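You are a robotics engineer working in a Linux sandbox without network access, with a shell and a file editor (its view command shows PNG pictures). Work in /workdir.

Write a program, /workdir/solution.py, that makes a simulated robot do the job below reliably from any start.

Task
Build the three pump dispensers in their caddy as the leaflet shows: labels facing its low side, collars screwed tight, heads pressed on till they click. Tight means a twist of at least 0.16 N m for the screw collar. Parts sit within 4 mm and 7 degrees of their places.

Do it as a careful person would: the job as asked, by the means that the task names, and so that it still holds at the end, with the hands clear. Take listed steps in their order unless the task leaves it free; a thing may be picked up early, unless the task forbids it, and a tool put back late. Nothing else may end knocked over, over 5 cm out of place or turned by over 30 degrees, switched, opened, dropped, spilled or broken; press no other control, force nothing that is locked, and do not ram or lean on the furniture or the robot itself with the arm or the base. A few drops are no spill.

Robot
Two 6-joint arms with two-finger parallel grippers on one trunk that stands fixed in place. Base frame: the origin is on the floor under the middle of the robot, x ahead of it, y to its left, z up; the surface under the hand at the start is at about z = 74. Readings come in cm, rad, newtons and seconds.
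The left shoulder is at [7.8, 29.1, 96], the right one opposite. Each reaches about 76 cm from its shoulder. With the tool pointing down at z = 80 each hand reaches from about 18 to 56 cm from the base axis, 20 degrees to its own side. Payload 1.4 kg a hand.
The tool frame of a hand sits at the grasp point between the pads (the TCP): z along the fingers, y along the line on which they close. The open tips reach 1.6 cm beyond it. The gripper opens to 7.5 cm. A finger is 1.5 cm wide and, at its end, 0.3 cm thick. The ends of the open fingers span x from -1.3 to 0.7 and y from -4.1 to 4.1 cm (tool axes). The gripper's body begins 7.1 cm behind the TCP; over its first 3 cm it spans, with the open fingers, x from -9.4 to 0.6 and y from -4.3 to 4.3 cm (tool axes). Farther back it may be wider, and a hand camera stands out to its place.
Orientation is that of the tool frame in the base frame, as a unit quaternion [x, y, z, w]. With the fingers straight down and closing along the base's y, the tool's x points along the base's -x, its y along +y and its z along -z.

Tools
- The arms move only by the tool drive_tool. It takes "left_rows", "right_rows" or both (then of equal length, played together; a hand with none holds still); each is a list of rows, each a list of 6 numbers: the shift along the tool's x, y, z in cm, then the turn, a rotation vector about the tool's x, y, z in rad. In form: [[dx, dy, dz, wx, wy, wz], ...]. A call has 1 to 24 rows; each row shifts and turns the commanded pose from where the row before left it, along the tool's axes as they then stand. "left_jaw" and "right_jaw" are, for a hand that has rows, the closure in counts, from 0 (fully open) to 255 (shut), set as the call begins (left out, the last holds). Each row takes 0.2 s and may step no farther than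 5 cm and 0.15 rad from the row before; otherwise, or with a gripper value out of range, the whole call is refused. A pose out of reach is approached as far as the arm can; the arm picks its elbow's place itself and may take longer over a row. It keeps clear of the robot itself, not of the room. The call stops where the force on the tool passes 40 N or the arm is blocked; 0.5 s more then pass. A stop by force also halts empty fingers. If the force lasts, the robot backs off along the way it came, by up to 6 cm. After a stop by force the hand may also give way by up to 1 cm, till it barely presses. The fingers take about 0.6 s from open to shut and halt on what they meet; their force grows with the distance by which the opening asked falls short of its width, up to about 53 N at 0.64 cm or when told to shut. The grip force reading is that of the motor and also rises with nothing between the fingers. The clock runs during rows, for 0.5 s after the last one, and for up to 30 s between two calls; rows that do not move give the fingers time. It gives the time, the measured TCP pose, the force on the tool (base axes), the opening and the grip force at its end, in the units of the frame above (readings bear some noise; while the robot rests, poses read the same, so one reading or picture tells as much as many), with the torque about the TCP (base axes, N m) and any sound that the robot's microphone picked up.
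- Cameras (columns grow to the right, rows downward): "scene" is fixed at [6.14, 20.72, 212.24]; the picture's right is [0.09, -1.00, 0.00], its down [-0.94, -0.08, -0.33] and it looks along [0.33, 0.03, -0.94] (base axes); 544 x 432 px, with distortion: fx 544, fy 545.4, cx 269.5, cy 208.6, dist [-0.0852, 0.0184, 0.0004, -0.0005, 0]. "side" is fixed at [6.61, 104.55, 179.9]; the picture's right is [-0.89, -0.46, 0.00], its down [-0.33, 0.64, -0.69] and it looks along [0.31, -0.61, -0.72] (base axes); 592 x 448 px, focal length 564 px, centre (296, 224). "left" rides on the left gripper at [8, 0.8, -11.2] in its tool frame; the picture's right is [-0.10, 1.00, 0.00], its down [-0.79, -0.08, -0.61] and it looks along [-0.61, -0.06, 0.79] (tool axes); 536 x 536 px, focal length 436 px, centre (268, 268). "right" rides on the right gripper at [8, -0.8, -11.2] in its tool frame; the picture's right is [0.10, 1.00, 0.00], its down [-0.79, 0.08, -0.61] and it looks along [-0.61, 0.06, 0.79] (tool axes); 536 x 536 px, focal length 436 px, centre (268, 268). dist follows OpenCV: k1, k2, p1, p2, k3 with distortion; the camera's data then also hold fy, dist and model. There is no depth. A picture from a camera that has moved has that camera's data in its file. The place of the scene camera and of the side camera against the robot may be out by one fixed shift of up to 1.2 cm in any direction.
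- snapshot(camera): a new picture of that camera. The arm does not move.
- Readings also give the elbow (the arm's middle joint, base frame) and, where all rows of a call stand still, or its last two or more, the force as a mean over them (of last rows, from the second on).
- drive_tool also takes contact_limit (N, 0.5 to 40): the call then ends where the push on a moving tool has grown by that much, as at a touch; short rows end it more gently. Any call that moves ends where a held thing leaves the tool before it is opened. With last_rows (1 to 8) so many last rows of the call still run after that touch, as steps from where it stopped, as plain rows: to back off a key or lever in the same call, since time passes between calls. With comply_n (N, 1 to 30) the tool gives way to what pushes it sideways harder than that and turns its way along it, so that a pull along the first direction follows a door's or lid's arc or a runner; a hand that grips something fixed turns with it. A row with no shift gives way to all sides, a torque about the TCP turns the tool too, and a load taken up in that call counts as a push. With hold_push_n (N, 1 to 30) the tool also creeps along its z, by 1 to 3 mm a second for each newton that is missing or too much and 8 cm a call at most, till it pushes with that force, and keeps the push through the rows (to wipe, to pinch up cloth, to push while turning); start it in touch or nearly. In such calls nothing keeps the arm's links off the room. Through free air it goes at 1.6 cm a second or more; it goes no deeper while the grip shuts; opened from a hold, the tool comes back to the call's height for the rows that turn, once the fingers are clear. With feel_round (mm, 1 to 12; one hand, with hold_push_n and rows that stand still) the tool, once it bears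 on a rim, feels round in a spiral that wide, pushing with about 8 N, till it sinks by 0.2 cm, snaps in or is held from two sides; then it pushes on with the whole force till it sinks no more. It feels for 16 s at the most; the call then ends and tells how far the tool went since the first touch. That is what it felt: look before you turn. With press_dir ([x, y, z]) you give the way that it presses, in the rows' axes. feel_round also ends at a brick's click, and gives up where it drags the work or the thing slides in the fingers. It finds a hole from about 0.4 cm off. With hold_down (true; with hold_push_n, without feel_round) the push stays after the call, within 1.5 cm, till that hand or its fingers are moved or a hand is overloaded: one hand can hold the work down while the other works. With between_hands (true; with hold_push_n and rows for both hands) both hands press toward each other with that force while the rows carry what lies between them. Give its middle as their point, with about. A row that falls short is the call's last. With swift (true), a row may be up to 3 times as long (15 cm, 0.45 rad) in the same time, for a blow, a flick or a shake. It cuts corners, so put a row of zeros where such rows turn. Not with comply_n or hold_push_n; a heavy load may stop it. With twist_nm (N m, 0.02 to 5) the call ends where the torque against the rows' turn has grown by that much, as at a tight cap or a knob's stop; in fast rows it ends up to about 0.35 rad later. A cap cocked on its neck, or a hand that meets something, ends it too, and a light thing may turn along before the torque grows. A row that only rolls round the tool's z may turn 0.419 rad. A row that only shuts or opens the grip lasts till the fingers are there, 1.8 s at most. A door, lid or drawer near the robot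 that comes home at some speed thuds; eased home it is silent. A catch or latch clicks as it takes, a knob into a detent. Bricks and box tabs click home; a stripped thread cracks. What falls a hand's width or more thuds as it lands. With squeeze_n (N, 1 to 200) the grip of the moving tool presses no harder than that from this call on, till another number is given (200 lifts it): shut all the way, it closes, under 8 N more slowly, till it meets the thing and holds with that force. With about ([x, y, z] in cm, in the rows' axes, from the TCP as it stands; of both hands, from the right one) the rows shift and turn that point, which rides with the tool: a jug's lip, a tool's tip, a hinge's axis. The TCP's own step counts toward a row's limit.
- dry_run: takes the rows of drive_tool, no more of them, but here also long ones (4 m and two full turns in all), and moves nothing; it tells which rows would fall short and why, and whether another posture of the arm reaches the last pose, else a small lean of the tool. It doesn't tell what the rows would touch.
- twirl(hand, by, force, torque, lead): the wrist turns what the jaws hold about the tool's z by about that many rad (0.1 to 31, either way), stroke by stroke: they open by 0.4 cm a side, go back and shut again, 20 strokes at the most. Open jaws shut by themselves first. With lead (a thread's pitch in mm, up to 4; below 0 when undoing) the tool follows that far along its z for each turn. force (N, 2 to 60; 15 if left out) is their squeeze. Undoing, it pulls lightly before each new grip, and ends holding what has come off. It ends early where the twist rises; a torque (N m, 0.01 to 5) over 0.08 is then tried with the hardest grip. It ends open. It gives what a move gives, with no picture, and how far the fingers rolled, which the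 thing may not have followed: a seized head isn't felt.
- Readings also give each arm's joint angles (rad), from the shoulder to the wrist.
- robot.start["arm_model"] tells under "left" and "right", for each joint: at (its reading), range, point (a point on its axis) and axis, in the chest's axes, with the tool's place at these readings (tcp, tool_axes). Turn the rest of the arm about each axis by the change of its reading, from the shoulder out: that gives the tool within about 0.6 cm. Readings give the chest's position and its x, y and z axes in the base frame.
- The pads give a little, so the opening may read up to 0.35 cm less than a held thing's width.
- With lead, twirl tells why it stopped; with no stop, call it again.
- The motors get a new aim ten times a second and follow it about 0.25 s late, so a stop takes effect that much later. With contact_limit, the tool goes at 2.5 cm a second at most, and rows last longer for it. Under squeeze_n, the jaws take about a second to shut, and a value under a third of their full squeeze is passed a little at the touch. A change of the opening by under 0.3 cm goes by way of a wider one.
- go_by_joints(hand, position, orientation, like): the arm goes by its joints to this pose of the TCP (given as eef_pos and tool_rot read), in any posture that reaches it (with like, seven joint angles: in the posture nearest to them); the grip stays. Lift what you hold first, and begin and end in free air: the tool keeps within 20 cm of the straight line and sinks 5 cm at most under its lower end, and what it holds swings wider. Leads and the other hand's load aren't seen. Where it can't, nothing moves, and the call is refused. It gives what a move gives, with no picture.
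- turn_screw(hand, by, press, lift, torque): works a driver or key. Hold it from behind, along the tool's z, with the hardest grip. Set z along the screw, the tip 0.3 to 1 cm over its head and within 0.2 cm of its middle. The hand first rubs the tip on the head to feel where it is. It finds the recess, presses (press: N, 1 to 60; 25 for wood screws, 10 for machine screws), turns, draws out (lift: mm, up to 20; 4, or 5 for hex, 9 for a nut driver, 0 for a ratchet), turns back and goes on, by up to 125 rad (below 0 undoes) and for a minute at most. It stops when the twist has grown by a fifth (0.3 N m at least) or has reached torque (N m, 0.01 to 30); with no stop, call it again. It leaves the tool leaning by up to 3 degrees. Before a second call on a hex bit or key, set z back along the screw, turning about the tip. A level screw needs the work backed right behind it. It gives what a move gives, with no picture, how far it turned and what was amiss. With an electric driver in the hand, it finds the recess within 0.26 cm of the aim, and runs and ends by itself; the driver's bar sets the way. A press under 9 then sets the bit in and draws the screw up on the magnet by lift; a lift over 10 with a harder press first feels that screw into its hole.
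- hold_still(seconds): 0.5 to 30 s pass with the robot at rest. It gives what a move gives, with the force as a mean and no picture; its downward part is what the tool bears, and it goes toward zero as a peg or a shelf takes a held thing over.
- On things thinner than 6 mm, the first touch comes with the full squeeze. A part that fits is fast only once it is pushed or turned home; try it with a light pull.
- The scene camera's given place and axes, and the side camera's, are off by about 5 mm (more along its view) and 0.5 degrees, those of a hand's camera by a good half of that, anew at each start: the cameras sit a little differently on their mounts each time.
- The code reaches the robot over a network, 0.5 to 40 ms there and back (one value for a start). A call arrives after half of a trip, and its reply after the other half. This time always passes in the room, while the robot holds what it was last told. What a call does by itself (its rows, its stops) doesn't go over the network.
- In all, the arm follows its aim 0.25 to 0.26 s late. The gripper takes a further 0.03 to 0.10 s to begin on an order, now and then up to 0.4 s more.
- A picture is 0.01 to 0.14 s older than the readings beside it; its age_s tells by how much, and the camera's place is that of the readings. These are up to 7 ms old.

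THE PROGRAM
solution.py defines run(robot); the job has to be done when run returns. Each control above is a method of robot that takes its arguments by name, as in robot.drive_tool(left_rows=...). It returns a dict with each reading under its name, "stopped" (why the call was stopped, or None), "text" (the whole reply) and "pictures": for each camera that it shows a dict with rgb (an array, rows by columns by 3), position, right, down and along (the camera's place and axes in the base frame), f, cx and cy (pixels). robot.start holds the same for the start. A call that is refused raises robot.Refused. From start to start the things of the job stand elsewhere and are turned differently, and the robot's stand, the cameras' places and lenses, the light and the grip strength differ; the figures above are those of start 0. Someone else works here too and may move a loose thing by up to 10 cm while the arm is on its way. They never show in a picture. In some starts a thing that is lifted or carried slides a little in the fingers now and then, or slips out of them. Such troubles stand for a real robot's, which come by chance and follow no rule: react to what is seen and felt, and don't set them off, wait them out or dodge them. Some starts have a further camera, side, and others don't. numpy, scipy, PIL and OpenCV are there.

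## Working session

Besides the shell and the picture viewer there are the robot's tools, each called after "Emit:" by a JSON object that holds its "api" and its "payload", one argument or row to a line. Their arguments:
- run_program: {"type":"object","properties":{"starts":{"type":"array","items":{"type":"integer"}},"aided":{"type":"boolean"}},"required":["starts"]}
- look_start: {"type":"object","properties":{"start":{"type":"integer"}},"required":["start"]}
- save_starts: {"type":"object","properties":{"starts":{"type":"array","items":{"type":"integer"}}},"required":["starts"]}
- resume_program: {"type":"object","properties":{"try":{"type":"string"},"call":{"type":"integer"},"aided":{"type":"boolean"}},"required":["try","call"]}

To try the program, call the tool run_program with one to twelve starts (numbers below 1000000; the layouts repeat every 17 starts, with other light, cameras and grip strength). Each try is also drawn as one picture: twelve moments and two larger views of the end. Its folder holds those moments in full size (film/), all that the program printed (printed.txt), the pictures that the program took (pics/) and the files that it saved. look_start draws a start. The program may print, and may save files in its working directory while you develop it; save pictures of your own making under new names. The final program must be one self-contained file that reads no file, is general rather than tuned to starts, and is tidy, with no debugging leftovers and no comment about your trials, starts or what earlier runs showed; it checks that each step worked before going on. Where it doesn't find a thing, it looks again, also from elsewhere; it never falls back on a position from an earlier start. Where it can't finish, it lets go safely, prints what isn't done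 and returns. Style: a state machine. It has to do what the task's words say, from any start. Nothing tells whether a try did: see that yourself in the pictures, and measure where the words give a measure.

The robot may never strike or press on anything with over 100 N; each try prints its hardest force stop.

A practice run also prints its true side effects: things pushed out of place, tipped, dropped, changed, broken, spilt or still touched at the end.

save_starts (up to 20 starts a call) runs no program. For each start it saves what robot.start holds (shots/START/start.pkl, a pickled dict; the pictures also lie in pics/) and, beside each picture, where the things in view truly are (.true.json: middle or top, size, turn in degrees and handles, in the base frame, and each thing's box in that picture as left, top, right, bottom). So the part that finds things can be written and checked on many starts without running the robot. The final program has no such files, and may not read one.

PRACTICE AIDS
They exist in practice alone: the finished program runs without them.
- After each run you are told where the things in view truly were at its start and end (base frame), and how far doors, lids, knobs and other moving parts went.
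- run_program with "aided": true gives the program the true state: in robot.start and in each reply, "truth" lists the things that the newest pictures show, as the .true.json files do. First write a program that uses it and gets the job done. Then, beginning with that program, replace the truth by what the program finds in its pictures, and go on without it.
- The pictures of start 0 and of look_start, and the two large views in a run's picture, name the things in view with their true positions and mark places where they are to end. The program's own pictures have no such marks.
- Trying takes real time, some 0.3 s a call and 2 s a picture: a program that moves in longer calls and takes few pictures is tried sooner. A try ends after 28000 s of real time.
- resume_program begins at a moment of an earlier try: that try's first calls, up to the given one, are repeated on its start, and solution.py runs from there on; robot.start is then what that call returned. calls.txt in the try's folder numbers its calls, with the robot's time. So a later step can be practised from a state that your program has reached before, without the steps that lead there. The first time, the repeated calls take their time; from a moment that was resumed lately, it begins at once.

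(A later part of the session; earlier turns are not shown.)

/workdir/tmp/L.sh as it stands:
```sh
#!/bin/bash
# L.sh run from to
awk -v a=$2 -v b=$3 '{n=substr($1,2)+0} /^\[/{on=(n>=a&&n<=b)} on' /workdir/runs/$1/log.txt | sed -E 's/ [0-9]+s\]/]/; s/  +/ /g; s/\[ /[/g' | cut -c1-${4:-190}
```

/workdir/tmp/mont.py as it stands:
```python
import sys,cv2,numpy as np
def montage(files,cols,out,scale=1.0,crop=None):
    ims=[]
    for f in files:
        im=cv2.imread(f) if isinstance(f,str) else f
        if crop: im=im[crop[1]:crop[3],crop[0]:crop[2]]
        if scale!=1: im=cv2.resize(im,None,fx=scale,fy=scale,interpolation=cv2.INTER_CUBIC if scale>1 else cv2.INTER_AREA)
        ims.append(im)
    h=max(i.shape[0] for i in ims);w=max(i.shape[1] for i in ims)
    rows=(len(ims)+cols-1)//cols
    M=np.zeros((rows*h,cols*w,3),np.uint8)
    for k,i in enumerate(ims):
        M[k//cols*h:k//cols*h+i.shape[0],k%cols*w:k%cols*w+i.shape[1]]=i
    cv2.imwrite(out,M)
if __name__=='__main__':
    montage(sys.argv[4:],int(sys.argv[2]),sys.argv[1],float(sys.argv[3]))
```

```bash
cd /workdir; tmp/L.sh 024_start44 100 176 200 | grep -v "END\|look s[ci]"
```

```text
[100] jaws (0, 45) 2.29 42.2
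[102] look left 0.1s blu0.92
[102] blue true [50.8 59.4 82.5] yaw 174.0 tilt 0 err [-0.69 -0.61 0.08] dyaw 0.9 lean 0.1 Q0.92/0.70 inhand [0.04 0. 0.06] [0. -0. 0.2]
[102] == align blue bottle 
[104] look left 0.2s gre0.95 blu0.98 sea1.00 cad0.95 bro1.00 rac0.93 col1.00 col1.00 pum0.85 pum0.81 vgre3.0 vcad2.7
[104] blue true [34.4 44. 86.8] yaw 91.0 tilt 2 err [-0.88 -0.59 0.1 ] dyaw 0.2 lean 2.1 Q0.98/0.70 inhand [0.05 0. 0.05] [0. -0. 0.3]
[104] caddy true [35.5 35.9 77.1] yaw 91.0 tilt 0 err [-0.84 -0.64 0.01] dyaw -0.3 lean 0.0
[106] look left 0.3s gre0.96 blu0.99 sea1.00 cad0.95 bro1.00 rac0.94 col1.00 col0.94 pum0.87 pum0.79 vgre3.0 vcad2.7
[106] blue true [34.6 43.8 86.2] yaw 91.0 tilt 2 err [-0.87 -0.51 0.1 ] dyaw 0.5 lean 1.6 Q0.99/0.69 inhand [0.14 -0. -0.03] [0.1 0.1 0.3]
[106] caddy true [35.5 35.9 77.1] yaw 91.0 tilt 0 err [-0.84 -0.64 0.01] dyaw -0.3 lean 0.0
[106] == thread blue bottle 
[110] settle 4 calls err 8.04 [0.41 -0.63 1.12]
[111] st F [-1.4, -2.7, 19.3] M [0.11, 0.18, 0.06] lag [-3 57 58 -64 64 -4] open 2.3 off 2.29 2.60 
[112] look left 0.5s gre0.91 blu0.84 sea1.00 cad0.94 bro0.89 rac0.92 pum0.89 pum0.80 vgre3.0 vcad2.7
[112] blue true [36.1 43.9 83.9] yaw 93.0 tilt 12 err [-0.77 -0.61 0.01] dyaw -3.8 lean 9.5 Q0.84/0.62 inhand [2.38 -0.06 -1.21] [0.3 12.7 -0.1]
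[112] caddy true [35.5 35.9 77.1] yaw 91.0 tilt 0 err [-0.84 -0.64 0.01] dyaw -0.3 lean 0.0
[112] PRINT blue bottle: it missed its way in
[112] blue true [36.1 43.9 83.9] yaw 93.0 tilt 12 err [-0.77 -0.61 0.01] dyaw -3.8 lean 9.5
[112] == recover blue bottle 
[114] == choose blue bottle 
[114] == align blue bottle 
[116] look left 0.1s gre0.89 blu0.93 sea1.00 cad0.98 bro0.95 rac0.91 pum0.71 pum0.71 pum0.82 vgre3.0 vcad2.7
[116] blue true [35.6 44.2 86.7] yaw 95.0 tilt 3 err [-0.83 -0.6 0.07] dyaw -4.1 lean 1.3 Q0.93/0.53 inhand [2.48 -0.06 -1.29] [0.2 13.5 -0.3]
[116] caddy true [35.5 35.9 77.1] yaw 91.0 tilt 0 err [-0.87 -0.66 0.01] dyaw -0.2 lean 0.0
[118] look left 0.1s gre0.83 blu0.92 sea1.00 cad0.97 bro0.92 rac0.89 pum0.67 pum0.65 vgre3.0 vcad2.7
[118] blue true [35.4 43.7 84.6] yaw 95.0 tilt 2 err [-0.81 -0.6 0.06] dyaw -4.2 lean 0.7 Q0.92/0.53 inhand [2.53 -0.06 -1.33] [0.2 13.9 -0.4]
[118] caddy true [35.5 35.9 77.1] yaw 91.0 tilt 0 err [-0.87 -0.67 0.01] dyaw -0.2 lean 0.0
[118] == inspect blue bottle 
[122] look right 0.5s fin1.00 fin0.99 gre0.93 blu0.71 sea1.00 sea1.00 cad0.99 bro0.86 hea0.98 vgre3.7 vcad3.8
[122] blue true [35.4 43.7 84.5] yaw 95.0 tilt 2 err [-0.76 -0.56 -0.06] dyaw -3.9 lean 1.4 Q0.71/0.47 inhand [2.59 -0.03 -1.31] [-0.1 14.9 -0.4]
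[122] caddy true [35.5 35.9 77.1] yaw 91.0 tilt 0 err [-0.81 -0.61 0.01] dyaw -0.1 lean 0.0
[125] == thread blue bottle 
[128] settle 3 calls err 1.09 [0.01 -0. -0.09]
[129] st F [0.7, 0.0, -0.4] M [0.0, 0.0, -0.03] lag [-9 9 16 -25 -18 -18] open 2.3 off 0.08 0.51 
[130] look left 0.6s gre0.86 blu0.87 sea1.00 cad1.00 bro0.89 rac0.83 pum0.58 MISS pump vgre3.7 vcad3.8
[130] blue true [35.3 43.8 81.9] yaw 95.0 tilt 1 err [-0.7 -0.53 -0.07] dyaw -3.8 lean 0.7 Q0.87/0.48 inhand [2.61 -0.01 -1.32] [-0.2 15. -0.5]
[130] caddy true [35.4 35.9 77.1] yaw 91.0 tilt 0 err [-0.71 -0.61 0.01] dyaw -0.1 lean 0.0
[130] == centre blue bottle 
[133] settle 3 calls err 1.19 [0.07 -0.1 -0.09]
[134] look left 0.5s gre0.89 blu0.87 sea1.00 cad0.99 bro0.88 rac0.79 pum0.49 pum0.51 vgre3.7 vcad3.8
[134] blue true [35.3 43.9 81.5] yaw 95.0 tilt 1 err [-0.7 -0.61 -0.02] dyaw -3.6 lean 0.9 Q0.87/0.47 inhand [2.62 -0.01 -1.33] [-0.2 15. -0.5]
[134] caddy true [35.4 35.9 77.1] yaw 91.0 tilt 0 err [-0.71 -0.61 0.01] dyaw -0.1 lean 0.1
[136] settle 2 calls err 0.60 [-0.01 -0.01 -0. ]
[136] == release blue bottle 
[138] jaws (3.9,) 3.91 0.1
[140] look left 0.3s fin0.92 fin0.99 gre0.75 blu0.98 sea1.00 cad0.92 bro0.94 rac0.92 col1.00 col1.00 col1.00 hea1.00 pum0.73 pum0.75 vgre3.7 vcad3.8
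[140] blue true [35.2 43.7 81.3] yaw 95.0 tilt 0 err [-0.74 -0.52 0.04] dyaw -0.8 lean 0.6 Q0.98/0.55 
[140] caddy true [35.4 35.9 77.1] yaw 91.0 tilt 0 err [-0.71 -0.63 0.02] dyaw -0.1 lean 0.1
[140] == verify blue bottle 
[140] == choose blue bottle 
[140] == gather seal of the green bottle 
[142] look left 0.5s fin1.00 fin1.00 gre0.74 sea1.00 sea0.99 cad0.57 bro0.93 col1.00 col1.00 hea0.97 hea0.97 hea0.39 vgre3.7 vcad3.8
[142] blue true [35.2 43.7 81.3] yaw 95.0 tilt 0 err [-0.67 -0.55 0.01] dyaw -0.8 lean 0.1 Q-1.00/-1.00 
[142] caddy true [35.4 35.9 77.1] yaw 91.0 tilt 0 err [-0.68 -0.62 0.01] dyaw -0.1 lean 0.1
[145] look left 0.3s fin0.97 fin1.00 gre0.96 blu0.95 sea0.59 sea0.98 cad0.94 bro0.84 col0.80 col1.00 hea0.88 hea1.00 vcad3.5
[145] blue true [35.2 43.7 81.3] yaw 95.0 tilt 0 err [-0.68 -0.55 -0.01] dyaw 0.6 lean 0.2 Q0.95/0.33 
[145] caddy true [35.4 35.9 77.1] yaw 91.0 tilt 0 err [-0.67 -0.58 0.01] dyaw -0.1 lean 0.1
[151] look right 0.2s fin0.87 fin0.99 gre0.77 blu0.90 sea1.00 sea1.00 cad0.71 bro0.56 col0.90 col1.00 hea0.80 hea0.92 hea0.60
[151] blue true [35.2 43.7 81.3] yaw 95.0 tilt 0 err [-0.66 -0.54 -0.01] dyaw 0.4 lean 0.2 Q0.90/0.40 
[151] caddy true [35.4 35.9 77.1] yaw 91.0 tilt 0 err [-0.67 -0.57 0.01] dyaw -0.1 lean 0.1
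[151] == choose seal of the green bottle 
[151] == gather seal of the green bottle 
[151] == approach seal of the green bottle left cost 4.75 tilt -34 head [38.22 26.8 74. ] DRAG [40.21 20.09 74. ] 
[154] jaws (0,) 0.0 46.1
[155] jaws (0,) 0.0 45.9
[158] look left 0.1s gre0.97 sea1.00 cad0.94
[158] head true [41. 18. 75.1] yaw 15.0 tilt 0 err [-2.46 10.32 -0. ] dyaw 153.0 lean 0.0 Q-1.00/-1.00 
[158] == drag seal of the green bottle 
[159] settle 0 calls err 0.99 [-0.14 -0.01 0.37]
[160] look left 0.1s gre1.00 sea1.00 cad0.95
[160] head true [41. 18. 75.1] yaw 15.0 tilt 0 err [-2.46 10.32 -0. ] dyaw 153.0 lean 0.0 Q-1.00/-1.00 
[165] PRINT seal of the green bottle: the left arm is held back
[165] head true [41. 18. 75.1] yaw 15.0 tilt 0 err [-2.46 10.32 -0. ] dyaw 153.0 lean 0.0
[165] == recover seal of the green bottle 
[167] == choose seal of the green bottle 
[167] == gather seal of the green bottle 
[167] == approach seal of the green bottle left cost 4.96 tilt -34 head [38.22 26.8 74. ] DRAG [40.21 20.09 74. ] 
[168] jaws (0,) 0.0 46.0
[169] jaws (0,) 0.0 46.0
[171] look left 0.1s gre0.99 sea1.00 cad0.93
[171] head true [41. 18. 75.1] yaw 15.0 tilt 0 err [-2.46 10.32 -0. ] dyaw 153.0 lean 0.0 Q-1.00/-1.00 
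[171] == drag seal of the green bottle 
[172] settle 0 calls err 0.77 [0.05 0.03 0.29]
[173] look left 0.1s gre0.96 sea1.00 cad0.89
[173] head true [41. 18. 75.1] yaw 15.0 tilt 0 err [-2.46 10.32 -0. ] dyaw 153.0 lean 0.0 Q-1.00/-1.00 
[175] PRINT seal of the green bottle: the left arm is held back
[175] head true [41. 18. 75.1] yaw 15.0 tilt 0 err [-2.46 10.32 -0. ] dyaw 153.0 lean 0.0
[175] == recover seal of the green bottle 
```

```bash
cd /workdir/runs/024_start25; ls o025*; python ../../tmp/mont.py /workdir/tmp/m.png 2 1.3 o0249_left.jpg o0253_left.jpg o0256_right.jpg o0290_left.jpg
```

```text
o0251_left.jpg
o0253_left.jpg
o0256_right.jpg
```

View /workdir/tmp/m.png

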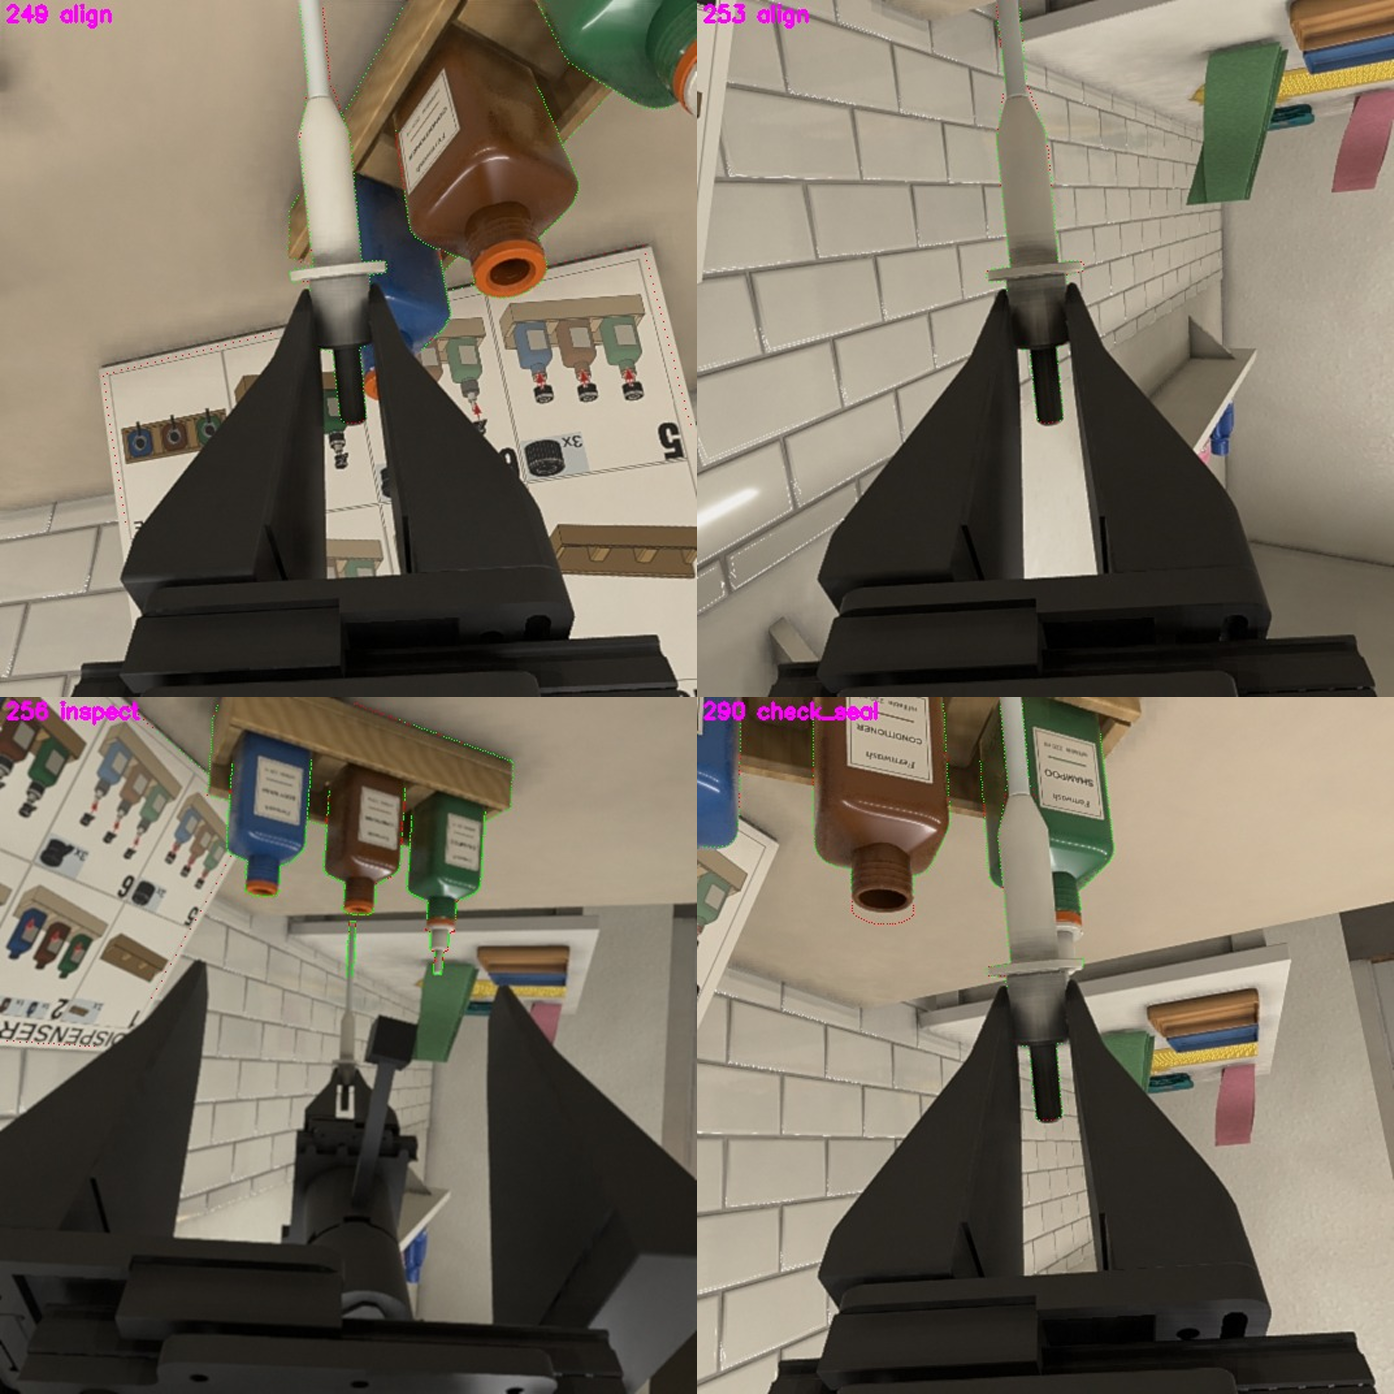

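```bash
cd /workdir; grep "STAND\|MISS head" runs/024_start44/log.txt | cut -c1-170 | head -20; grep "== app" runs/024_start44/log.txt | cut -c1-170 | head -8; cd runs/024_start44; ls o00[0-3]* | tr '\n' ' '; python ../../tmp/mont.py /workdir/tmp/m.png 3 1. o0106_left.jpg o0112_left.jpg o0142_left.jpg o0145_left.jpg o0151_right.jpg o0160_left.jpg
```

```text
[5 17s]   STAND from [34.66 35.17 74.  ] caddy true [35.5 35.9 77.1] yaw 91.0 tilt 0 err [-0.93 -0.91 -0.  ] dyaw 179.9 lean 0.0
[5 17s]   STAND from None rack [49.37 -3.82 80.1 ]
[5 17s] look scene 0.7s  MISS head
[6 20s] look side 0.3s  MISS head
[13 37s] look left 0.2s fin0.98 fin0.99 rac0.99 col1.00 col1.00 pum0.89 pum0.95 pum0.88 MISS head
[19 49s]   STAND from [42.75 10.56 74.  ] head true [19.2 30.8 75.1] yaw -8.0 tilt 0 err [-2.78 22.51 -0.  ] dyaw 106.6 lean 0.0
[20 51s] look side 0.2s pum0.45 MISS head
[53 115s] look scene 0.5s  MISS caddy MISS head
[54 117s] look side 0.2s  MISS head
[91 191s]   STAND from [14.95 53.14 74.  ] head true [41.  18.  75.1] yaw 15.0 tilt 0 err [-2.01 10.27 -0.  ] dyaw 149.8 lean 0.0
[20 51s] == approach green bottle left cost 1.59 tilt 40 green [53.09 70.58 74.  ]  
[54 117s] == approach brown bottle left cost 0.67 tilt 10 brown [31.08 66.93 74.01]  
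[92 193s] == approach blue bottle left cost 0.78 tilt 20 blue [50.22 58.77 74.01]  
[151 359s] == approach seal of the green bottle left cost 4.75 tilt -34 head [38.22 26.8  74.  ] DRAG [40.21 20.09 74.  ] 
[167 410s] == approach seal of the green bottle left cost 4.96 tilt -34 head [38.22 26.8  74.  ] DRAG [40.21 20.09 74.  ] 
[177 445s] == approach seal of the green bottle left cost 5.44 tilt -28 head [38.22 26.8  74.  ] DRAG [40.21 20.09 74.  ] 
[190 493s] == approach seal of the green bottle left cost 5.30 tilt -31 head [38.22 26.8  74.  ] DRAG [40.21 20.09 74.  ] 
[203 528s] == approach seal of the green bottle left cost 5.35 tilt -28 head [38.22 26.8  74.  ] DRAG [40.21 20.09 74.  ] 
o0000_left.jpg o0000_right.jpg o0000_scene.jpg o0000_side.jpg o0005_scene.jpg o0006_side.jpg o0009_left.jpg o0011_left.jpg o0013_left.jpg o0016_left.jpg o0018_left.jpg o0019_scene.jpg o0020_side.jpg o0023_left.jpg o0025_left.jpg o0031_left.jpg o0034_left.jpg o0036_left.jpg o0039_left.jpg 
```

View /workdir/tmp/m.png

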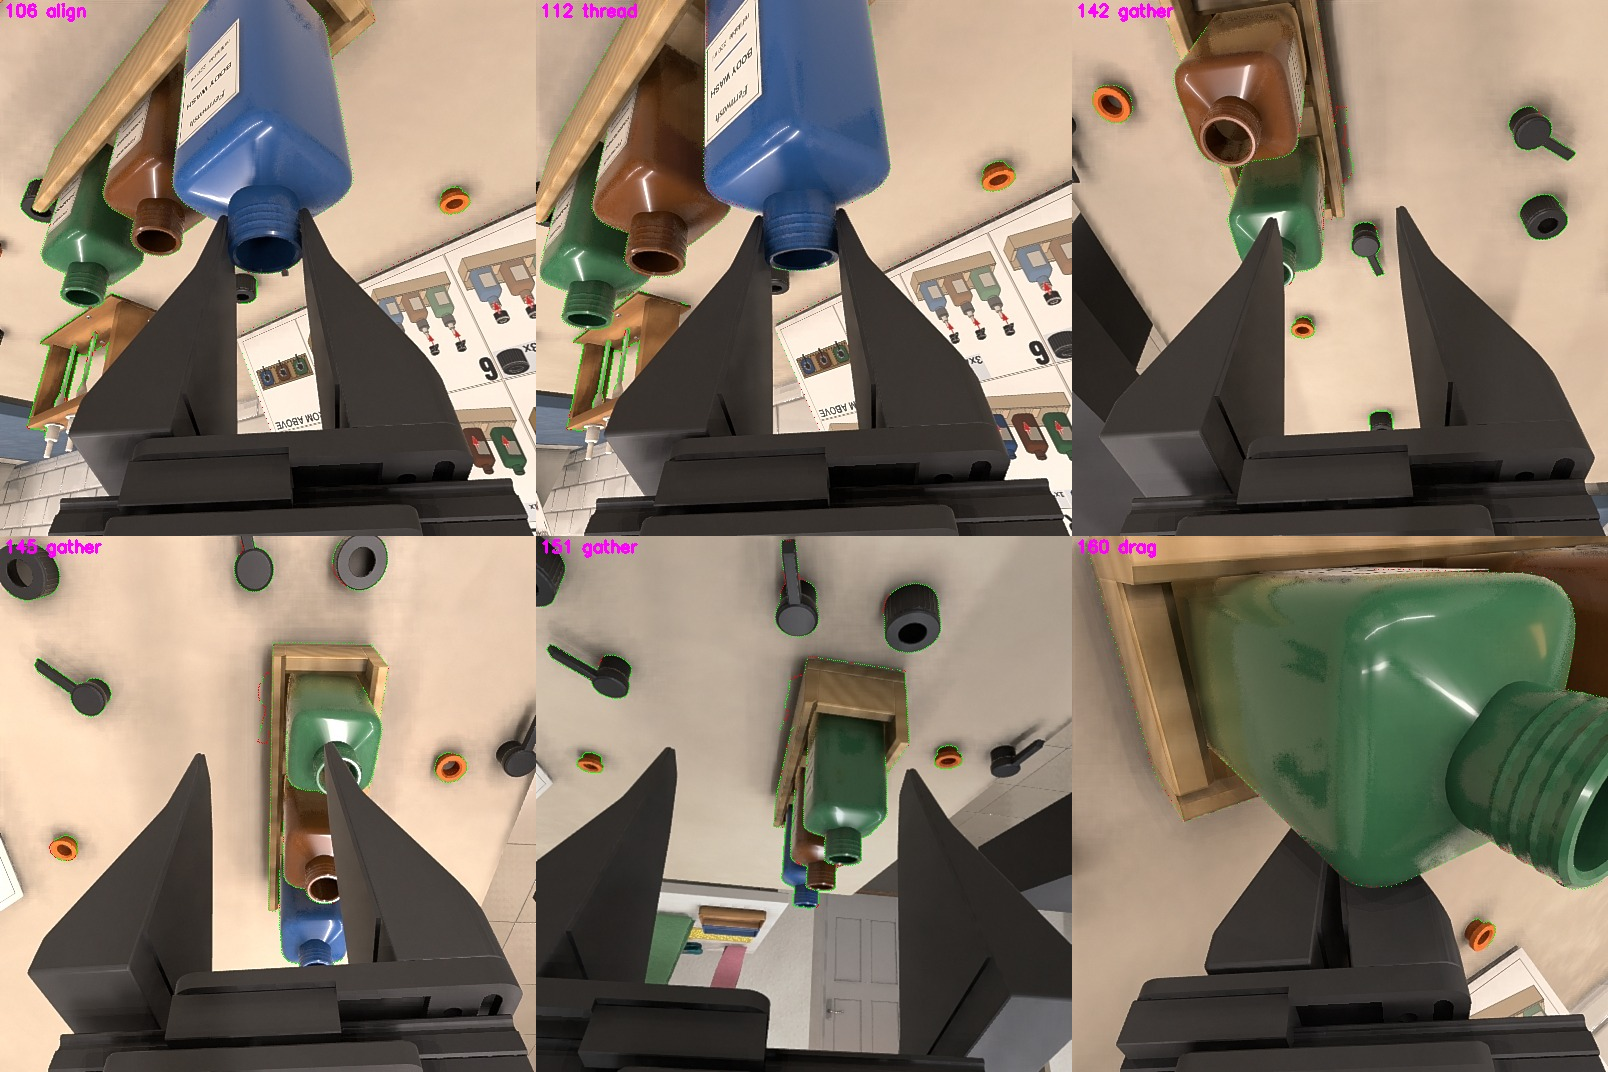

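```bash
cd /workdir; cat src/p2_shapes.py | sed -n 1,140p; tmp/L.sh 024_start44 203 210 260 | grep -v "END\|look s[ci]\|head true"
```

```text
# ------------------------------------------------------------------------------------ shapes

def ring(z, half, corner=None):
    """A circle, or a square with round corners, at height z."""
    a = (np.arange(40) + .5) * math.pi / 20
    corner = half if corner is None else corner
    around = np.c_[np.cos(a), np.sin(a)]
    return np.c_[(half - corner) * np.sign(around) + corner * around, np.full(40, float(z))]


def loft(*rings):
    return np.vstack([ring(*r) for r in rings])


def box(x0, x1, y0, y1, z0, z1):
    return np.array(list(itertools.product((x0, x1), (y0, y1), (z0, z1))), float)


def prism(half, profile):
    """A profile in y and z, drawn out along x."""
    return np.array([(x, y, z) for x in (-half, half) for y, z in profile], float)


def attitude(spin, lean):
    """A turn about a part's axis and then a lean, both in degrees."""
    return turn(1, math.radians(lean)) @ turn(2, math.radians(spin))


class Piece:
    """A convex solid."""

    def __init__(self, points):
        self.points = points
        self.planes = np.unique(np.round(ConvexHull(points).equations, 5), axis=0)
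        self.middle = (points.min(0) + points.max(0)) / 2
        self.half = np.ptp(points, axis=0) / 2
        self.radius = norm(points - self.middle, axis=1).max()
        spare = norm(self.half[:2]) - norm((points - self.middle)[:, :2], axis=1).max()
        self.corner = min(spare / (math.sqrt(2) - 1), *self.half[:2])

    def hit(self, origin, rays, grow=0.):
        """Multiple of each ray at which it enters the solid, or infinity."""
        entry = np.full(len(rays), np.inf)
        to = self.middle - origin
        miss = to @ to - (rays @ to) ** 2 / np.einsum('ij,ij->i', rays, rays)
        near = np.flatnonzero(miss < (self.radius + grow) ** 2)
        if len(near):
            rate = rays[near] @ self.planes[:, :3].T + 1e-12
            cut = (grow - self.planes[:, :3] @ origin - self.planes[:, 3]) / rate
            first = np.where(rate < 0, cut, -np.inf).max(1)
            last = np.where(rate > 0, cut, np.inf).min(1)
            entry[near] = np.where((first < last) & (last > 0), first, np.inf)
        return entry

    def distance(self, points):
        """Distance of points from the solid's bounding box, with its upright edges rounded."""
        d = abs(points - self.middle) - self.half
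        x, y, z = d[:, 0] + self.corner, d[:, 1] + self.corner, d[:, 2]
        side = np.hypot(np.maximum(x, 0), np.maximum(y, 0)) + np.minimum(np.maximum(x, y), 0)
        side -= self.corner
        return np.hypot(np.maximum(side, 0), np.maximum(z, 0)) + np.minimum(np.maximum(side, z), 0)


class Shape:
    """Convex pieces of one colour. The outline repeats after a turn by period (0: it is round).

    falls holds the attitudes in which it may lie on the table, and props some in which it may
    lean on something else.
    """

    def __init__(self, colour, solids, period=0., falls=(), props=(), blocks=None):
        self.colour, self.period = colour, period
        self.pieces = [Piece(s) for s in solids]
        self.blocks = self.pieces if blocks is None else [Piece(b) for b in blocks]
        self.points = np.vstack(solids)
        self.middle = (self.points.min(0) + self.points.max(0)) / 2
        self.radius = norm(self.points - self.middle, axis=1).max()
        self.area = sum(ConvexHull(solid).area for solid in solids) / 4
        self.bottom, self.height = self.points[:, 2].min(), self.points[:, 2].max()
        self.falls, self.props = ([attitude(*way) for way in ways] for ways in (falls, props))

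    def rests(self, T):
        """Whether a pose is one in which it can stay on the table by itself."""
        leans = np.array([0, math.pi, *map(lean_of, self.falls)])
        return apply(T, self.points)[:, 2].min() < TABLE + .3 and abs(leans - lean_of(T)).min() < .08

    def resting(self, spot, yaw=0., fall=EYE):
        """Its pose on the table with its middle over a spot."""
        R = turn(2, yaw) @ fall
        return pose(R, (*(spot[:2] - (R @ self.middle)[:2]), TABLE - (self.points @ R[2]).min()))


def finger_shape(side):
    sections = ((1.44, .55, 1.46, -.22, .01, .26), (1.34, .56, 1.42, -.56, .01, .3),
                (-1.28, .57, .02, -1.85, .01, .755), (-5.62, .6, -4.22, -5.64, .27, 2.54),
                (-7., .6, -7., -9., .27, 2.8))
    rings = [np.array([(x0, inner, z0), (x0, outer, z0), (x1, inner, z1), (x1, inner + .25, z1)])
             * (1, side, 1) for z0, x0, z1, x1, inner, outer in sections]
    return Shape('dark', [np.vstack(rings[:3]), np.vstack(rings[2:4]), np.vstack(rings[3:])])


COLOURS, SMALL = ('green', 'brown', 'blue'), ('seal', 'collar', 'head')
POCKETS = (-8., 0., 8.)
RACK_HOLES = (-6., 0., 6.)
CADDY_FLOOR, BOTTLE_TOP, RACK_TOP, PUMP_TIP = 1.2, 12.2, 12., -11.2
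BOTTLE = [loft((0, 2.4, 1.), (.15, 2.55, 1.15), (9.2, 2.55, 1.15), (9.55, 2.39, 1.1), (10.4, 1.1)),
          loft((10.3, 1.21), (12.08, 1.24), (12.16, 1.17))]
SHAPES = {
    **{colour: Shape(colour, BOTTLE, math.pi / 2, [(0, 90)], [(0, 25), (45, 45), (0, 60)])
       for colour in COLOURS},
    'seal': Shape('orange', [loft((0, .91), (.8, .91)), loft((.8, 1.22), (1.2, 1.22), (1.26, 1.15))],
                  falls=[(0, 69), (0, 180)]),
    'pump': Shape('white', [loft((PUMP_TIP, .2), (PUMP_TIP + .08, .255), (-4.1, .255)),
                            loft((-4.2, .26), (-3, .6), (0, .6)), loft((0, 1.2), (.2, 1.2)),
                            loft((.1, .755), (1.87, .755), (1.98, .66)),
                            loft((1.9, .35), (3.9, .35), (3.97, .3))],
                  falls=[(0, 85)], props=[(0, 25), (0, 55), (0, 115)]),
    'collar': Shape('dark', [loft((0, 1.59), (2.07, 1.59), (2.2, 1.46))], falls=[(0, 90)]),
    'head': Shape('dark', [loft((0, 1.08), (.95, 1.08)),
                           loft((.9, 1.08), (1.73, 1.245), (2., 1.245), (2.1, 1.17)),
                           box(-.35, .35, -3.7, -1, 1.4, 1.92),
                           prism(.35, ((-3.6, 1.4), (-3.7, 1.92), (-4.34, 1.4), (-4.1, 1.3)))],
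                  2 * math.pi, [(0, 180), (11, 84), (169, 84)]),
    'caddy': Shape('wood', [box(-11.7, 11.7, -3.53, 2.9, 0, 3.92),
                            prism(11.7, ((2.7, 0), (3.53, 0), (3.53, 6.15), (2.95, 6.15),
                                         (2.7, 5.85)))], 2 * math.pi),
    'rack': Shape('rack', [box(-10, 10, -1.98, 1.98, 10.75, 11.97),
                           box(-10, -8.8, -1.98, 1.98, 0, 10.85), box(8.8, 10, -1.98, 1.98, 0, 10.85),
                           box(-10, 10, -3.42, 3.42, 0, .38)], math.pi,
                  blocks=[box(-10, 10, -1.98, 1.98, 0, 11.97), box(-10, 10, -3.42, 3.42, 0, .38)]),
    'leaflet': Shape('paper', [prism(21.2, ((0, 0), (15.3, 26), (15.6, 26), (.4, 0)))], 2 * math.pi,
                     blocks=[box(-22, 22, 2.5 * k - .5, 20, 0, 4.33 * (k + 1)) for k in range(6)]),
}
FULL_CADDY = Shape('wood', [box(-11.7, 11.7, -3.53, 3.53, 0, 11), box(-9.6, 9.6, -4.3, 1.6, 11, 19)])
FINGERS = {side: finger_shape(side) for side in (1, -1)}
PALM = Shape('dark', [box(-9.4, .6, -4.8, 4.8, -10, -6.7), loft((-21, 3), (-9, 3)) - (4.4, 0, 0)])
LENS = Shape('dark', [box(6.9, 11.2, -2.5, 2.5, -14, -10), box(-2, 8, -1.3, 1.3, -14, -10.5)])
TRUNK = Shape('dark', [box(-7.5, 16.7, -42.5, 42.5, 81, 89.5), loft((89, 4.5), (160, 4.5))])


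[203] == choose seal of the green bottle 
[203] == gather seal of the green bottle 
[203] == approach seal of the green bottle left cost 5.35 tilt -28 head [38.22 26.8 74. ] DRAG [40.21 20.09 74. ] 
[204] jaws (0,) 0.0 46.2
[205] jaws (0,) 0.0 46.4
[207] look left 0.1s gre0.95 sea1.00 cad1.00
[207] == drag seal of the green bottle 
[208] TEXT stopped in row 2 (left hand): the force on the tool passed its limit at 40 N (the readings are from after the stop); the commanded pose is now the measured one ['stopped in row 2 (left hand): the force on the tool passed its limit at 40 N (the readi
[208] PRINT seal of the green bottle: the left arm was stopped: stopped in row 2 (left hand): the force on the tool passed its limit at 40 N (the readings are from after the stop); the commanded pose is now the measured one
[208] == recover seal of the green bottle 
[210] == choose seal of the green bottle 
[210] == gather seal of the green bottle 
[210] == approach seal of the green bottle left cost 5.03 tilt -37 head [38.22 26.8 74. ] DRAG [40.21 20.09 74. ] 
```

```bash
cd /workdir; cat src/p6_motion.py
```

```text
# ------------------------------------------------------------------------------------ motion

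# How far each joint may come to rest from its aim, and how they do so together in a straight arm.
SCATTER = np.array([1.5, 2.5, 5, 4, 1.5, 3]) * 1e-3
STRETCHED = np.array([0, -.02, .04, -.02, 0, 0])
LEVERS = np.array([55., 55, 50, 27, 22, 14])
SUBSETS = np.array(list(itertools.product((0., 1.), repeat=6)))
FAR = 6.
FINGER_BALLS = np.array([
    (.1, .15, 1.2, .35), (0, .3, .3, .5), (-1, .3, .3, .5), (0, .4, -.8, .55), (-1.3, .4, -.8, .6),
    (-2.3, .4, -1.2, .6), (-.2, .7, -2.3, .8), (-1.7, .7, -2.3, .8), (-3.2, .6, -2.6, .8),
    (-.5, 1.1, -4, 1.1), (-2.5, 1.1, -4, 1.1), (-4.6, 1, -4.3, 1.1), (-.8, 1.4, -6, 1.4),
    (-3.2, 1.4, -6, 1.4), (-5.6, 1.4, -6, 1.4), (-8, 1.4, -6.3, 1.4)])
PALM_BALLS = np.array([(x, y, -8.3, 1.9) for x in (-8, -4.4, -.8) for y in (-3, 0, 3)]
                      + [(-4.4, 0, -12, 3.2), (2, 0, -12.3, 1.8), (5.3, 0, -12.3, 1.8),
                         (9, 0, -12, 2.7)])


def shape_balls(shape, T):
    """Rows of centre and radius of balls that roughly fill a shape at T."""
    balls = []
    for piece in shape.pieces:
        long = piece.half.argmax()
        radius = max(.5, 1.15 * np.delete(piece.half, long).max())
        span = max(0., piece.half[long] - .7 * radius)
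        for along in np.linspace(-span, span, 1 + min(5, math.ceil(2 * span / radius))):
            balls.append((*apply(T, piece.middle + along * EYE[long]), radius))
    return np.array(balls)


def hand_balls(opening, loads=()):
    """Balls of the hand and of loads (shape, pose), in the tool's frame."""
    finger = FINGER_BALLS + (0, opening / 2, 0, 0)
    return np.vstack([finger, finger * (1, -1, 1, 1), PALM_BALLS,
                      *(shape_balls(shape, T) for shape, T in loads)])


def carried(T, balls):
    """Centres of a hand's balls at each of its poses."""
    return balls[:, :3] @ np.swapaxes(T[:, :3, :3], 1, 2) + T[:, None, :3, 3]


def within_limits(q, margin=.04):
    return np.all((q > LOWEST + margin) & (q < HIGHEST - margin), -1)


def ball_gaps(centres, radii, others, other_radii):
    """Least gap between two sets of balls, for each posture."""
    squares = ((centres ** 2).sum(-1)[..., :, None] + (others ** 2).sum(-1)[..., None, :]
               - 2 * centres @ np.swapaxes(others, -1, -2))
    return (np.sqrt(abs(squares)) - radii[:, None] - other_radii).min((-1, -2))


class Room:
    """What one arm has to keep clear of."""

    def __init__(self, arm, ignore=(), other_arm=True):
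        self.arm, self.tool, world = arm, arm.tool, arm.world
        self.blocks = [(piece, inverse(T), apply(T, piece.middle), 1.5 * (thing is world.trunk))
                       for thing in [*world.things, world.trunk]
                       if thing.located and thing.root() is not self.tool and thing not in ignore
                       for T in [thing.T] for piece in thing.shape.blocks]
        self.other = None
        if other_arm:
            hand = hand_balls(arm.other.tool.opening)
            centres, radii = arm.other.tool.balls
            self.other = (np.vstack([centres, apply(arm.other.tool.T, hand[:, :3])]),
                          np.r_[radii, hand[:, 3]])

    def clearance(self, q, hand, table=True):
        """Least gap, up to FAR, for postures (n, 6) and the hand's balls. Below 0: they touch."""
        gaps = np.full(len(q), -FAR)
        valid = within_limits(q, -.02)
        if not valid.any():
            return gaps
        T = self.tool.pose_at(q[valid])
        arm, arm_radii = self.tool.arm_balls(q[valid])
        outer = carried(T, hand)
        centres, radii = np.hstack([arm[:, 2:], outer]), np.r_[arm_radii[2:], hand[:, 3]]
        points, sizes = centres.reshape(-1, 3), np.tile(radii, len(T))
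        free = np.minimum(points[:, 2] - TABLE - sizes if table else sizes + FAR, FAR)
        squares = (points ** 2).sum(1)
        for piece, back, middle, bonus in self.blocks:
            near = np.flatnonzero(squares - 2 * points @ middle + middle @ middle
                                  < (piece.radius + FAR + 4) ** 2)
            if len(near):
                free[near] = np.minimum(free[near], piece.distance(apply(back, points[near]))
                                        - sizes[near] + bonus)
        free = np.minimum(free.reshape(len(T), -1).min(1), self.arm.trunk_gaps(q[valid], hand))
        if self.other:
            free = np.minimum(free, ball_gaps(centres, radii, *self.other) - 1)
        own = ball_gaps(outer, hand[:, 3], arm[:, :11], arm_radii[:11])
        gaps[valid] = np.where(own < 0, np.minimum(own, free), free)
        return gaps


class Route:
    """Searches for a way between two postures by straight legs in the joints' space."""

    def __init__(self, arm, goal, margin, steady):
        self.tool, self.random, self.margin, self.steady = arm.tool, arm.random, margin, steady
        self.room, self.hand, self.loaded = Room(arm), arm.balls(), bool(arm.load)
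        self.ends = np.array([arm.tool.q, goal])
        self.poses = self.tool.pose_at(self.ends)
        self.gaps = self.room.clearance(self.ends, self.hand)

    def allows(self, q):
        """The margin holds everywhere but near the two ends, where the gap may only grow.

        A load stays over the table.
        """
        T = self.tool.pose_at(q)
        away = norm(T[:, None, :3, 3] - self.poses[:, :3, 3], axis=2)
        needed = np.minimum((self.gaps - .2 + .2 * away).min(1), self.margin)
        allowed = self.room.clearance(q, self.hand) >= needed
        if self.loaded:
            allowed &= T[:, 0, 3] > min(24, self.poses[:, 0, 3].min() - 2)
        if self.steady:
            up = self.poses[:, 2, :3]
            allowed &= (T[:, 2, :3] @ up.T).max(1) > min(.95, up[0] @ up[1])
        return allowed

    def joins(self, a, b):
        shares = np.linspace(0, 1, 3 + int(norm((b - a) * LEVERS) / 1.3))[1:-1, None]
        return self.allows(a + shares * (b - a)).all()

    def stops(self, count):
        """Free postures on the way, the shortest detours first."""
        random, (start, goal) = self.random, self.ends
        shares = np.clip(random.uniform(-.3, 1.3, (count, 1)), 0, 1)
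        sizes = random.uniform(.1, 1, (count, 1))
        middles = start + shares * (goal - start)
        T = self.tool.pose_at(middles)
        T[::2] = [blend(*self.poses, share) for share in shares[::2, 0]]
        T[:, :3, 3] += sizes * (random.normal(0, 10, (count, 3)) + 18 * UP)
        q = np.vstack([self.tool.joints_for(T), middles + sizes * random.normal(0, .5, (count, 6))])
        q = q[within_limits(q)]
        q = q[self.allows(q)]
        return q[np.argsort(norm((q[:, None] - self.ends) * LEVERS, axis=2).sum(1))]

    def find(self):
        start, goal = self.ends
        if self.joins(start, goal):
            return [goal]
        outward, inward = [], []
        stops = self.stops(400)
        for q in [*stops[:90:3], *stops[90::8]]:
            first, last = self.joins(start, q), self.joins(q, goal)
            if first and last:
                return [q, goal]
            outward += [q] * bool(first)
            inward += [q] * bool(last)
        pairs = list(itertools.product(outward, inward))
        for k in self.random.permutation(len(pairs))[:120]:
            if self.joins(*pairs[k]):
                return [*pairs[k], goal]
        return None


class Arm:
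    """Drives one hand. It keeps the commanded posture and learns how far the joints trail it."""

    def __init__(self, world, side):
        self.world, self.side, self.tool = world, side, world.tools[side]
        self.random = np.random.default_rng(0)
        self.other = self.reply = None
        self.sounds, self.caution = '', 0.
        self.aim, self.adrift = read_joints(world.robot.start, side), False
        self.trail = np.c_[np.zeros(6), FRICTION]
        self.trail_doubt = np.tile(np.diag([.004, .003]) ** 2, (6, 1, 1))

    @property
    def load(self):
        return next((t for t in self.world.things if t.located and t.parent is self.tool), None)

    @property
    def force(self):
        return np.array(self.reply[self.side + '_force'])

    def balls(self):
        loads = [(self.load.shape, self.load.local())] if self.load else []
        return hand_balls(self.tool.opening, loads)

    def view_from(self, q):
        picture, camera = self.world.robot.start['pictures'][self.side], self.world.cameras[self.side]
        return View(picture, self.tool.pose_at(q) @ camera.local())

    def trunk_gaps(self, q, hand):
        """The robot keeps a hand off its trunk by the commanded pose, not by the true one."""
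        T, gaps = forward(self.tool.sign, q + self.trail[:, 0]), np.full(len(q), FAR)
        near = np.flatnonzero(T[:, 0, 3] < 42)
        if len(near):
            points = carried(T[near], hand).reshape(-1, 3)
            away = np.min([piece.distance(points) for piece in TRUNK.pieces], 0)
            gaps[near] = np.minimum((away.reshape(len(near), -1) - hand[:, 3]).min(1) + .5, FAR)
        return gaps

    def read(self, reply):
        self.reply, q = reply, read_joints(reply, self.side)
        self.tool.update(q, self.aim - q, reply[self.side + '_opening'])

    def command(self, aims, **options):
        """Plays commanded postures, one to a row. Gives the reason if the robot stopped."""
        steps = []
        for aim in aims:
            before = steps[-1] if steps else self.aim
            distance, angle = gap(*forward(self.tool.sign, np.array([before, aim])))
            count = 1 + int(max(distance / 4.5, angle / .135))
            steps += [before + (aim - before) * (k + 1) / count for k in range(count)]
        for first in range(0, len(steps), 24):
            part = np.clip([self.aim, *steps[first:first + 24]], LOWEST + .003, HIGHEST - .003)
            T = forward(self.tool.sign, np.vstack([self.aim, part[1:]]))
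            moves = inverse(T[:-1]) @ T[1:]
            rows = np.c_[moves[:, :3, 3], rotvec(moves[:, :3, :3])]
            reply = self.world.robot.drive_tool(**{self.side + '_rows': rows.tolist()}, **options)
            self.aim = read_joints(reply, self.side) if reply['stopped'] else part[-1]
            self.read(reply)
            self.other.read(reply)
            self.sounds += str(reply.get('heard') or '')
            short = 'out of reach' in reply['text']
            if short and not reply['stopped']:
                self.aim = self.tool.q + self.trail[:, 0]
            self.adrift |= short or bool(reply['stopped'])
            load = self.load
            if load and self.tool.opening < .6:
                self.world.lose(load)
                raise Slip('the %s slipped out of the %s hand' % (load.kind, self.side))
            if short:
                raise Setback('the %s arm fell short of its aim' % self.side)
            if 'leant on' in reply['text']:
                return 'it touched something'
            if reply['stopped']:
                return reply['stopped']
        return None

    def lead(self, path):
        """Commands for a path, each joint ahead by as much as it trails, and the ways they go."""
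        last, aims, ways = self.tool.q, [self.aim], np.zeros(6)
        for q in path:
            moving = abs(q - last) > 6e-4
            ways, last = np.where(moving, np.sign(q - last), ways), np.where(moving, q, last)
            aims.append(np.where(moving, q + self.trail[:, 0] + ways * self.trail[:, 1], aims[-1]))
        return aims[1:] + aims[-1:], ways

    def follow(self, path):
        """Goes along postures through free air."""
        start = self.tool.q
        for _ in range(3):
            aims, ways = self.lead(path)
            stopped = self.command(aims)
            if not stopped:
                return self.learn(ways, norm(self.tool.q - start))
            self.caution = min(self.caution + .3, 1.5)
            if norm(self.force) > 8 or 'blocked;' not in stopped:
                break
            path = path[norm((np.array(path) - self.tool.q) * LEVERS, axis=1).argmin():]
        raise Setback('the %s arm was stopped: %s' % (self.side, stopped))

    def work(self, path, **options):
        """Goes along postures in touch with something."""
        return self.command(self.lead(path)[0], **options)

    def learn(self, ways, travel):
        """Kalman filter for each joint's sag and friction, from how far it trailed in free air."""
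        lag = self.aim - self.tool.q
        self.trail_doubt += np.diag([.001 + .003 * min(travel, 1), .0003]) ** 2
        for j in np.flatnonzero(ways):
            row, doubt = np.array([1, ways[j]]), self.trail_doubt[j]
            gain = doubt @ row / (row @ doubt @ row + SCATTER[j] ** 2)
            self.trail[j] += gain * np.clip(lag[j] - row @ self.trail[j], -.012, .012)
            doubt -= np.outer(gain, row @ doubt)
        if (abs(lag) > 2 * FRICTION + .04).any() and norm(self.force) > 12:
            self.relax()
            raise Setback('the %s arm is held back' % self.side)
        self.adrift |= bool((abs(lag) > 2 * FRICTION + .06).any())

    def relax(self):
        """Takes the load off the joints."""
        self.command([self.tool.q + self.trail[:, 0]])

    def jaws(self, opening, squeeze=200):
        counts = np.interp(opening, (0, .99, 2.19, 4., 5.7, 7.5), (255, 220, 180, 120, 60, 0))
        self.command([self.aim] * 2, **{self.side + '_jaw': int(counts)}, squeeze_n=squeeze)

    def regain(self):
        """After a stop the commanded pose isn't known: this sets it anew. Needs free air."""
        aim = np.clip(self.tool.q + self.trail[:, 0], LOWEST + .01, HIGHEST - .01)
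        T = forward(self.tool.sign, aim)
        reply = self.world.robot.go_by_joints(
            hand=self.side, position=T[:3, 3].tolist(),
            orientation=Rotation.from_matrix(T[:3, :3]).as_quat().tolist(),
            like=np.insert(aim, 2, 0).tolist())
        self.aim, self.adrift = aim, False
        self.read(reply)

    def route(self, goal):
        """Stops on a way to a posture. A load stays upright if it can, and a bottle always."""
        load = self.load
        for margin, steady in ((2., load), (1.6, load), (1.2, load and load.kind in COLOURS)):
            stops = Route(self, goal, margin + self.caution + 2 * self.tool.doubt(), steady).find()
            if stops:
                return stops
        raise Setback('found no free way for the %s arm' % self.side)

    def travel(self, goal):
        """Goes round all obstacles to a posture."""
        if self.adrift:
            self.regain()
        stops = self.route(goal)
        path = []
        for a, b in zip([self.tool.q, *stops], stops):
            count = 1 + int(norm((b - a) * LEVERS) / (3.5 if self.load else 5.))
            shares = np.linspace(0, 1, count + 1)[1:]
            path += [a + share * (b - a) for share in (shares + np.sin(shares * math.pi / 2) ** 2) / 2]
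        self.follow(path)

    def postures(self, poses):
        q = self.tool.joints_for(poses, .5)
        gaps = self.trunk_gaps(np.reshape(q, (-1, 6)), hand_balls(self.tool.opening))
        if not within_limits(q, .003).all() or gaps[-1] < .2:
            raise OutOfReach('a pose is out of reach of the %s arm' % self.side)
        return q

    def line(self, goal, step):
        """Postures along the straight way to a pose."""
        start = self.tool.T
        distance, angle = gap(start, goal)
        shares = np.linspace(0, 1, 2 + int(max(distance, 25 * angle) / step))[1:]
        return self.postures(np.array([blend(start, goal, share) for share in shares]))

    def glide(self, goal, step=1.5):
        self.follow(self.line(goal, step))

    def retreat(self, goal):
        """Glides toward a pose as far as that is in reach."""
        for share in (1, .7, .4):
            with contextlib.suppress(OutOfReach):
                return self.glide(blend(self.tool.T, goal, share), 1.2)

    def step_toward(self, goal, point, slack):
        """The move of some joints that should leave the least error, and the error as it is now.

        point is in the tool's frame. slack holds the errors that count as 1: its shifts and turns.
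        """
        T = self.tool.T
        error = np.r_[apply(goal, point) - apply(T, point), rotvec(goal[:3, :3] @ T[:3, :3].T)]
        error, J = error / slack, self.tool.twists(apply(T, point)) / slack[:, None]
        A = J * SUBSETS[:, None]
        moves = np.linalg.solve(np.swapaxes(A, 1, 2) @ A + 20 * np.eye(6), (error @ A)[..., None])
        left = ((error - (A @ moves)[..., 0]) ** 2).sum(1) + ((A * SCATTER) ** 2).sum((1, 2))
        left += ((A @ STRETCHED * ramp(self.tool.q[2], 1., .5)) ** 2).sum(1)
        return moves[1 + left[1:].argmin(), :, 0], norm(error)

    def settle(self, goal, point, slack, tries=7):
        """Creeps up on a pose. Gives the error that is left, as a multiple of the slack."""
        for attempt in range(tries + 1):
            move, error = self.step_toward(goal, point, slack)
            if error < 1 + .08 * attempt or attempt == tries:
                return error
            self.follow([self.tool.q + share * move for share in (.6, 1)])

    def strain(self, point, push):
        """By how much the joints give way when that point pushes down."""
        return -push * self.tool.twists(point)[2] / 100 / STIFFNESS
```

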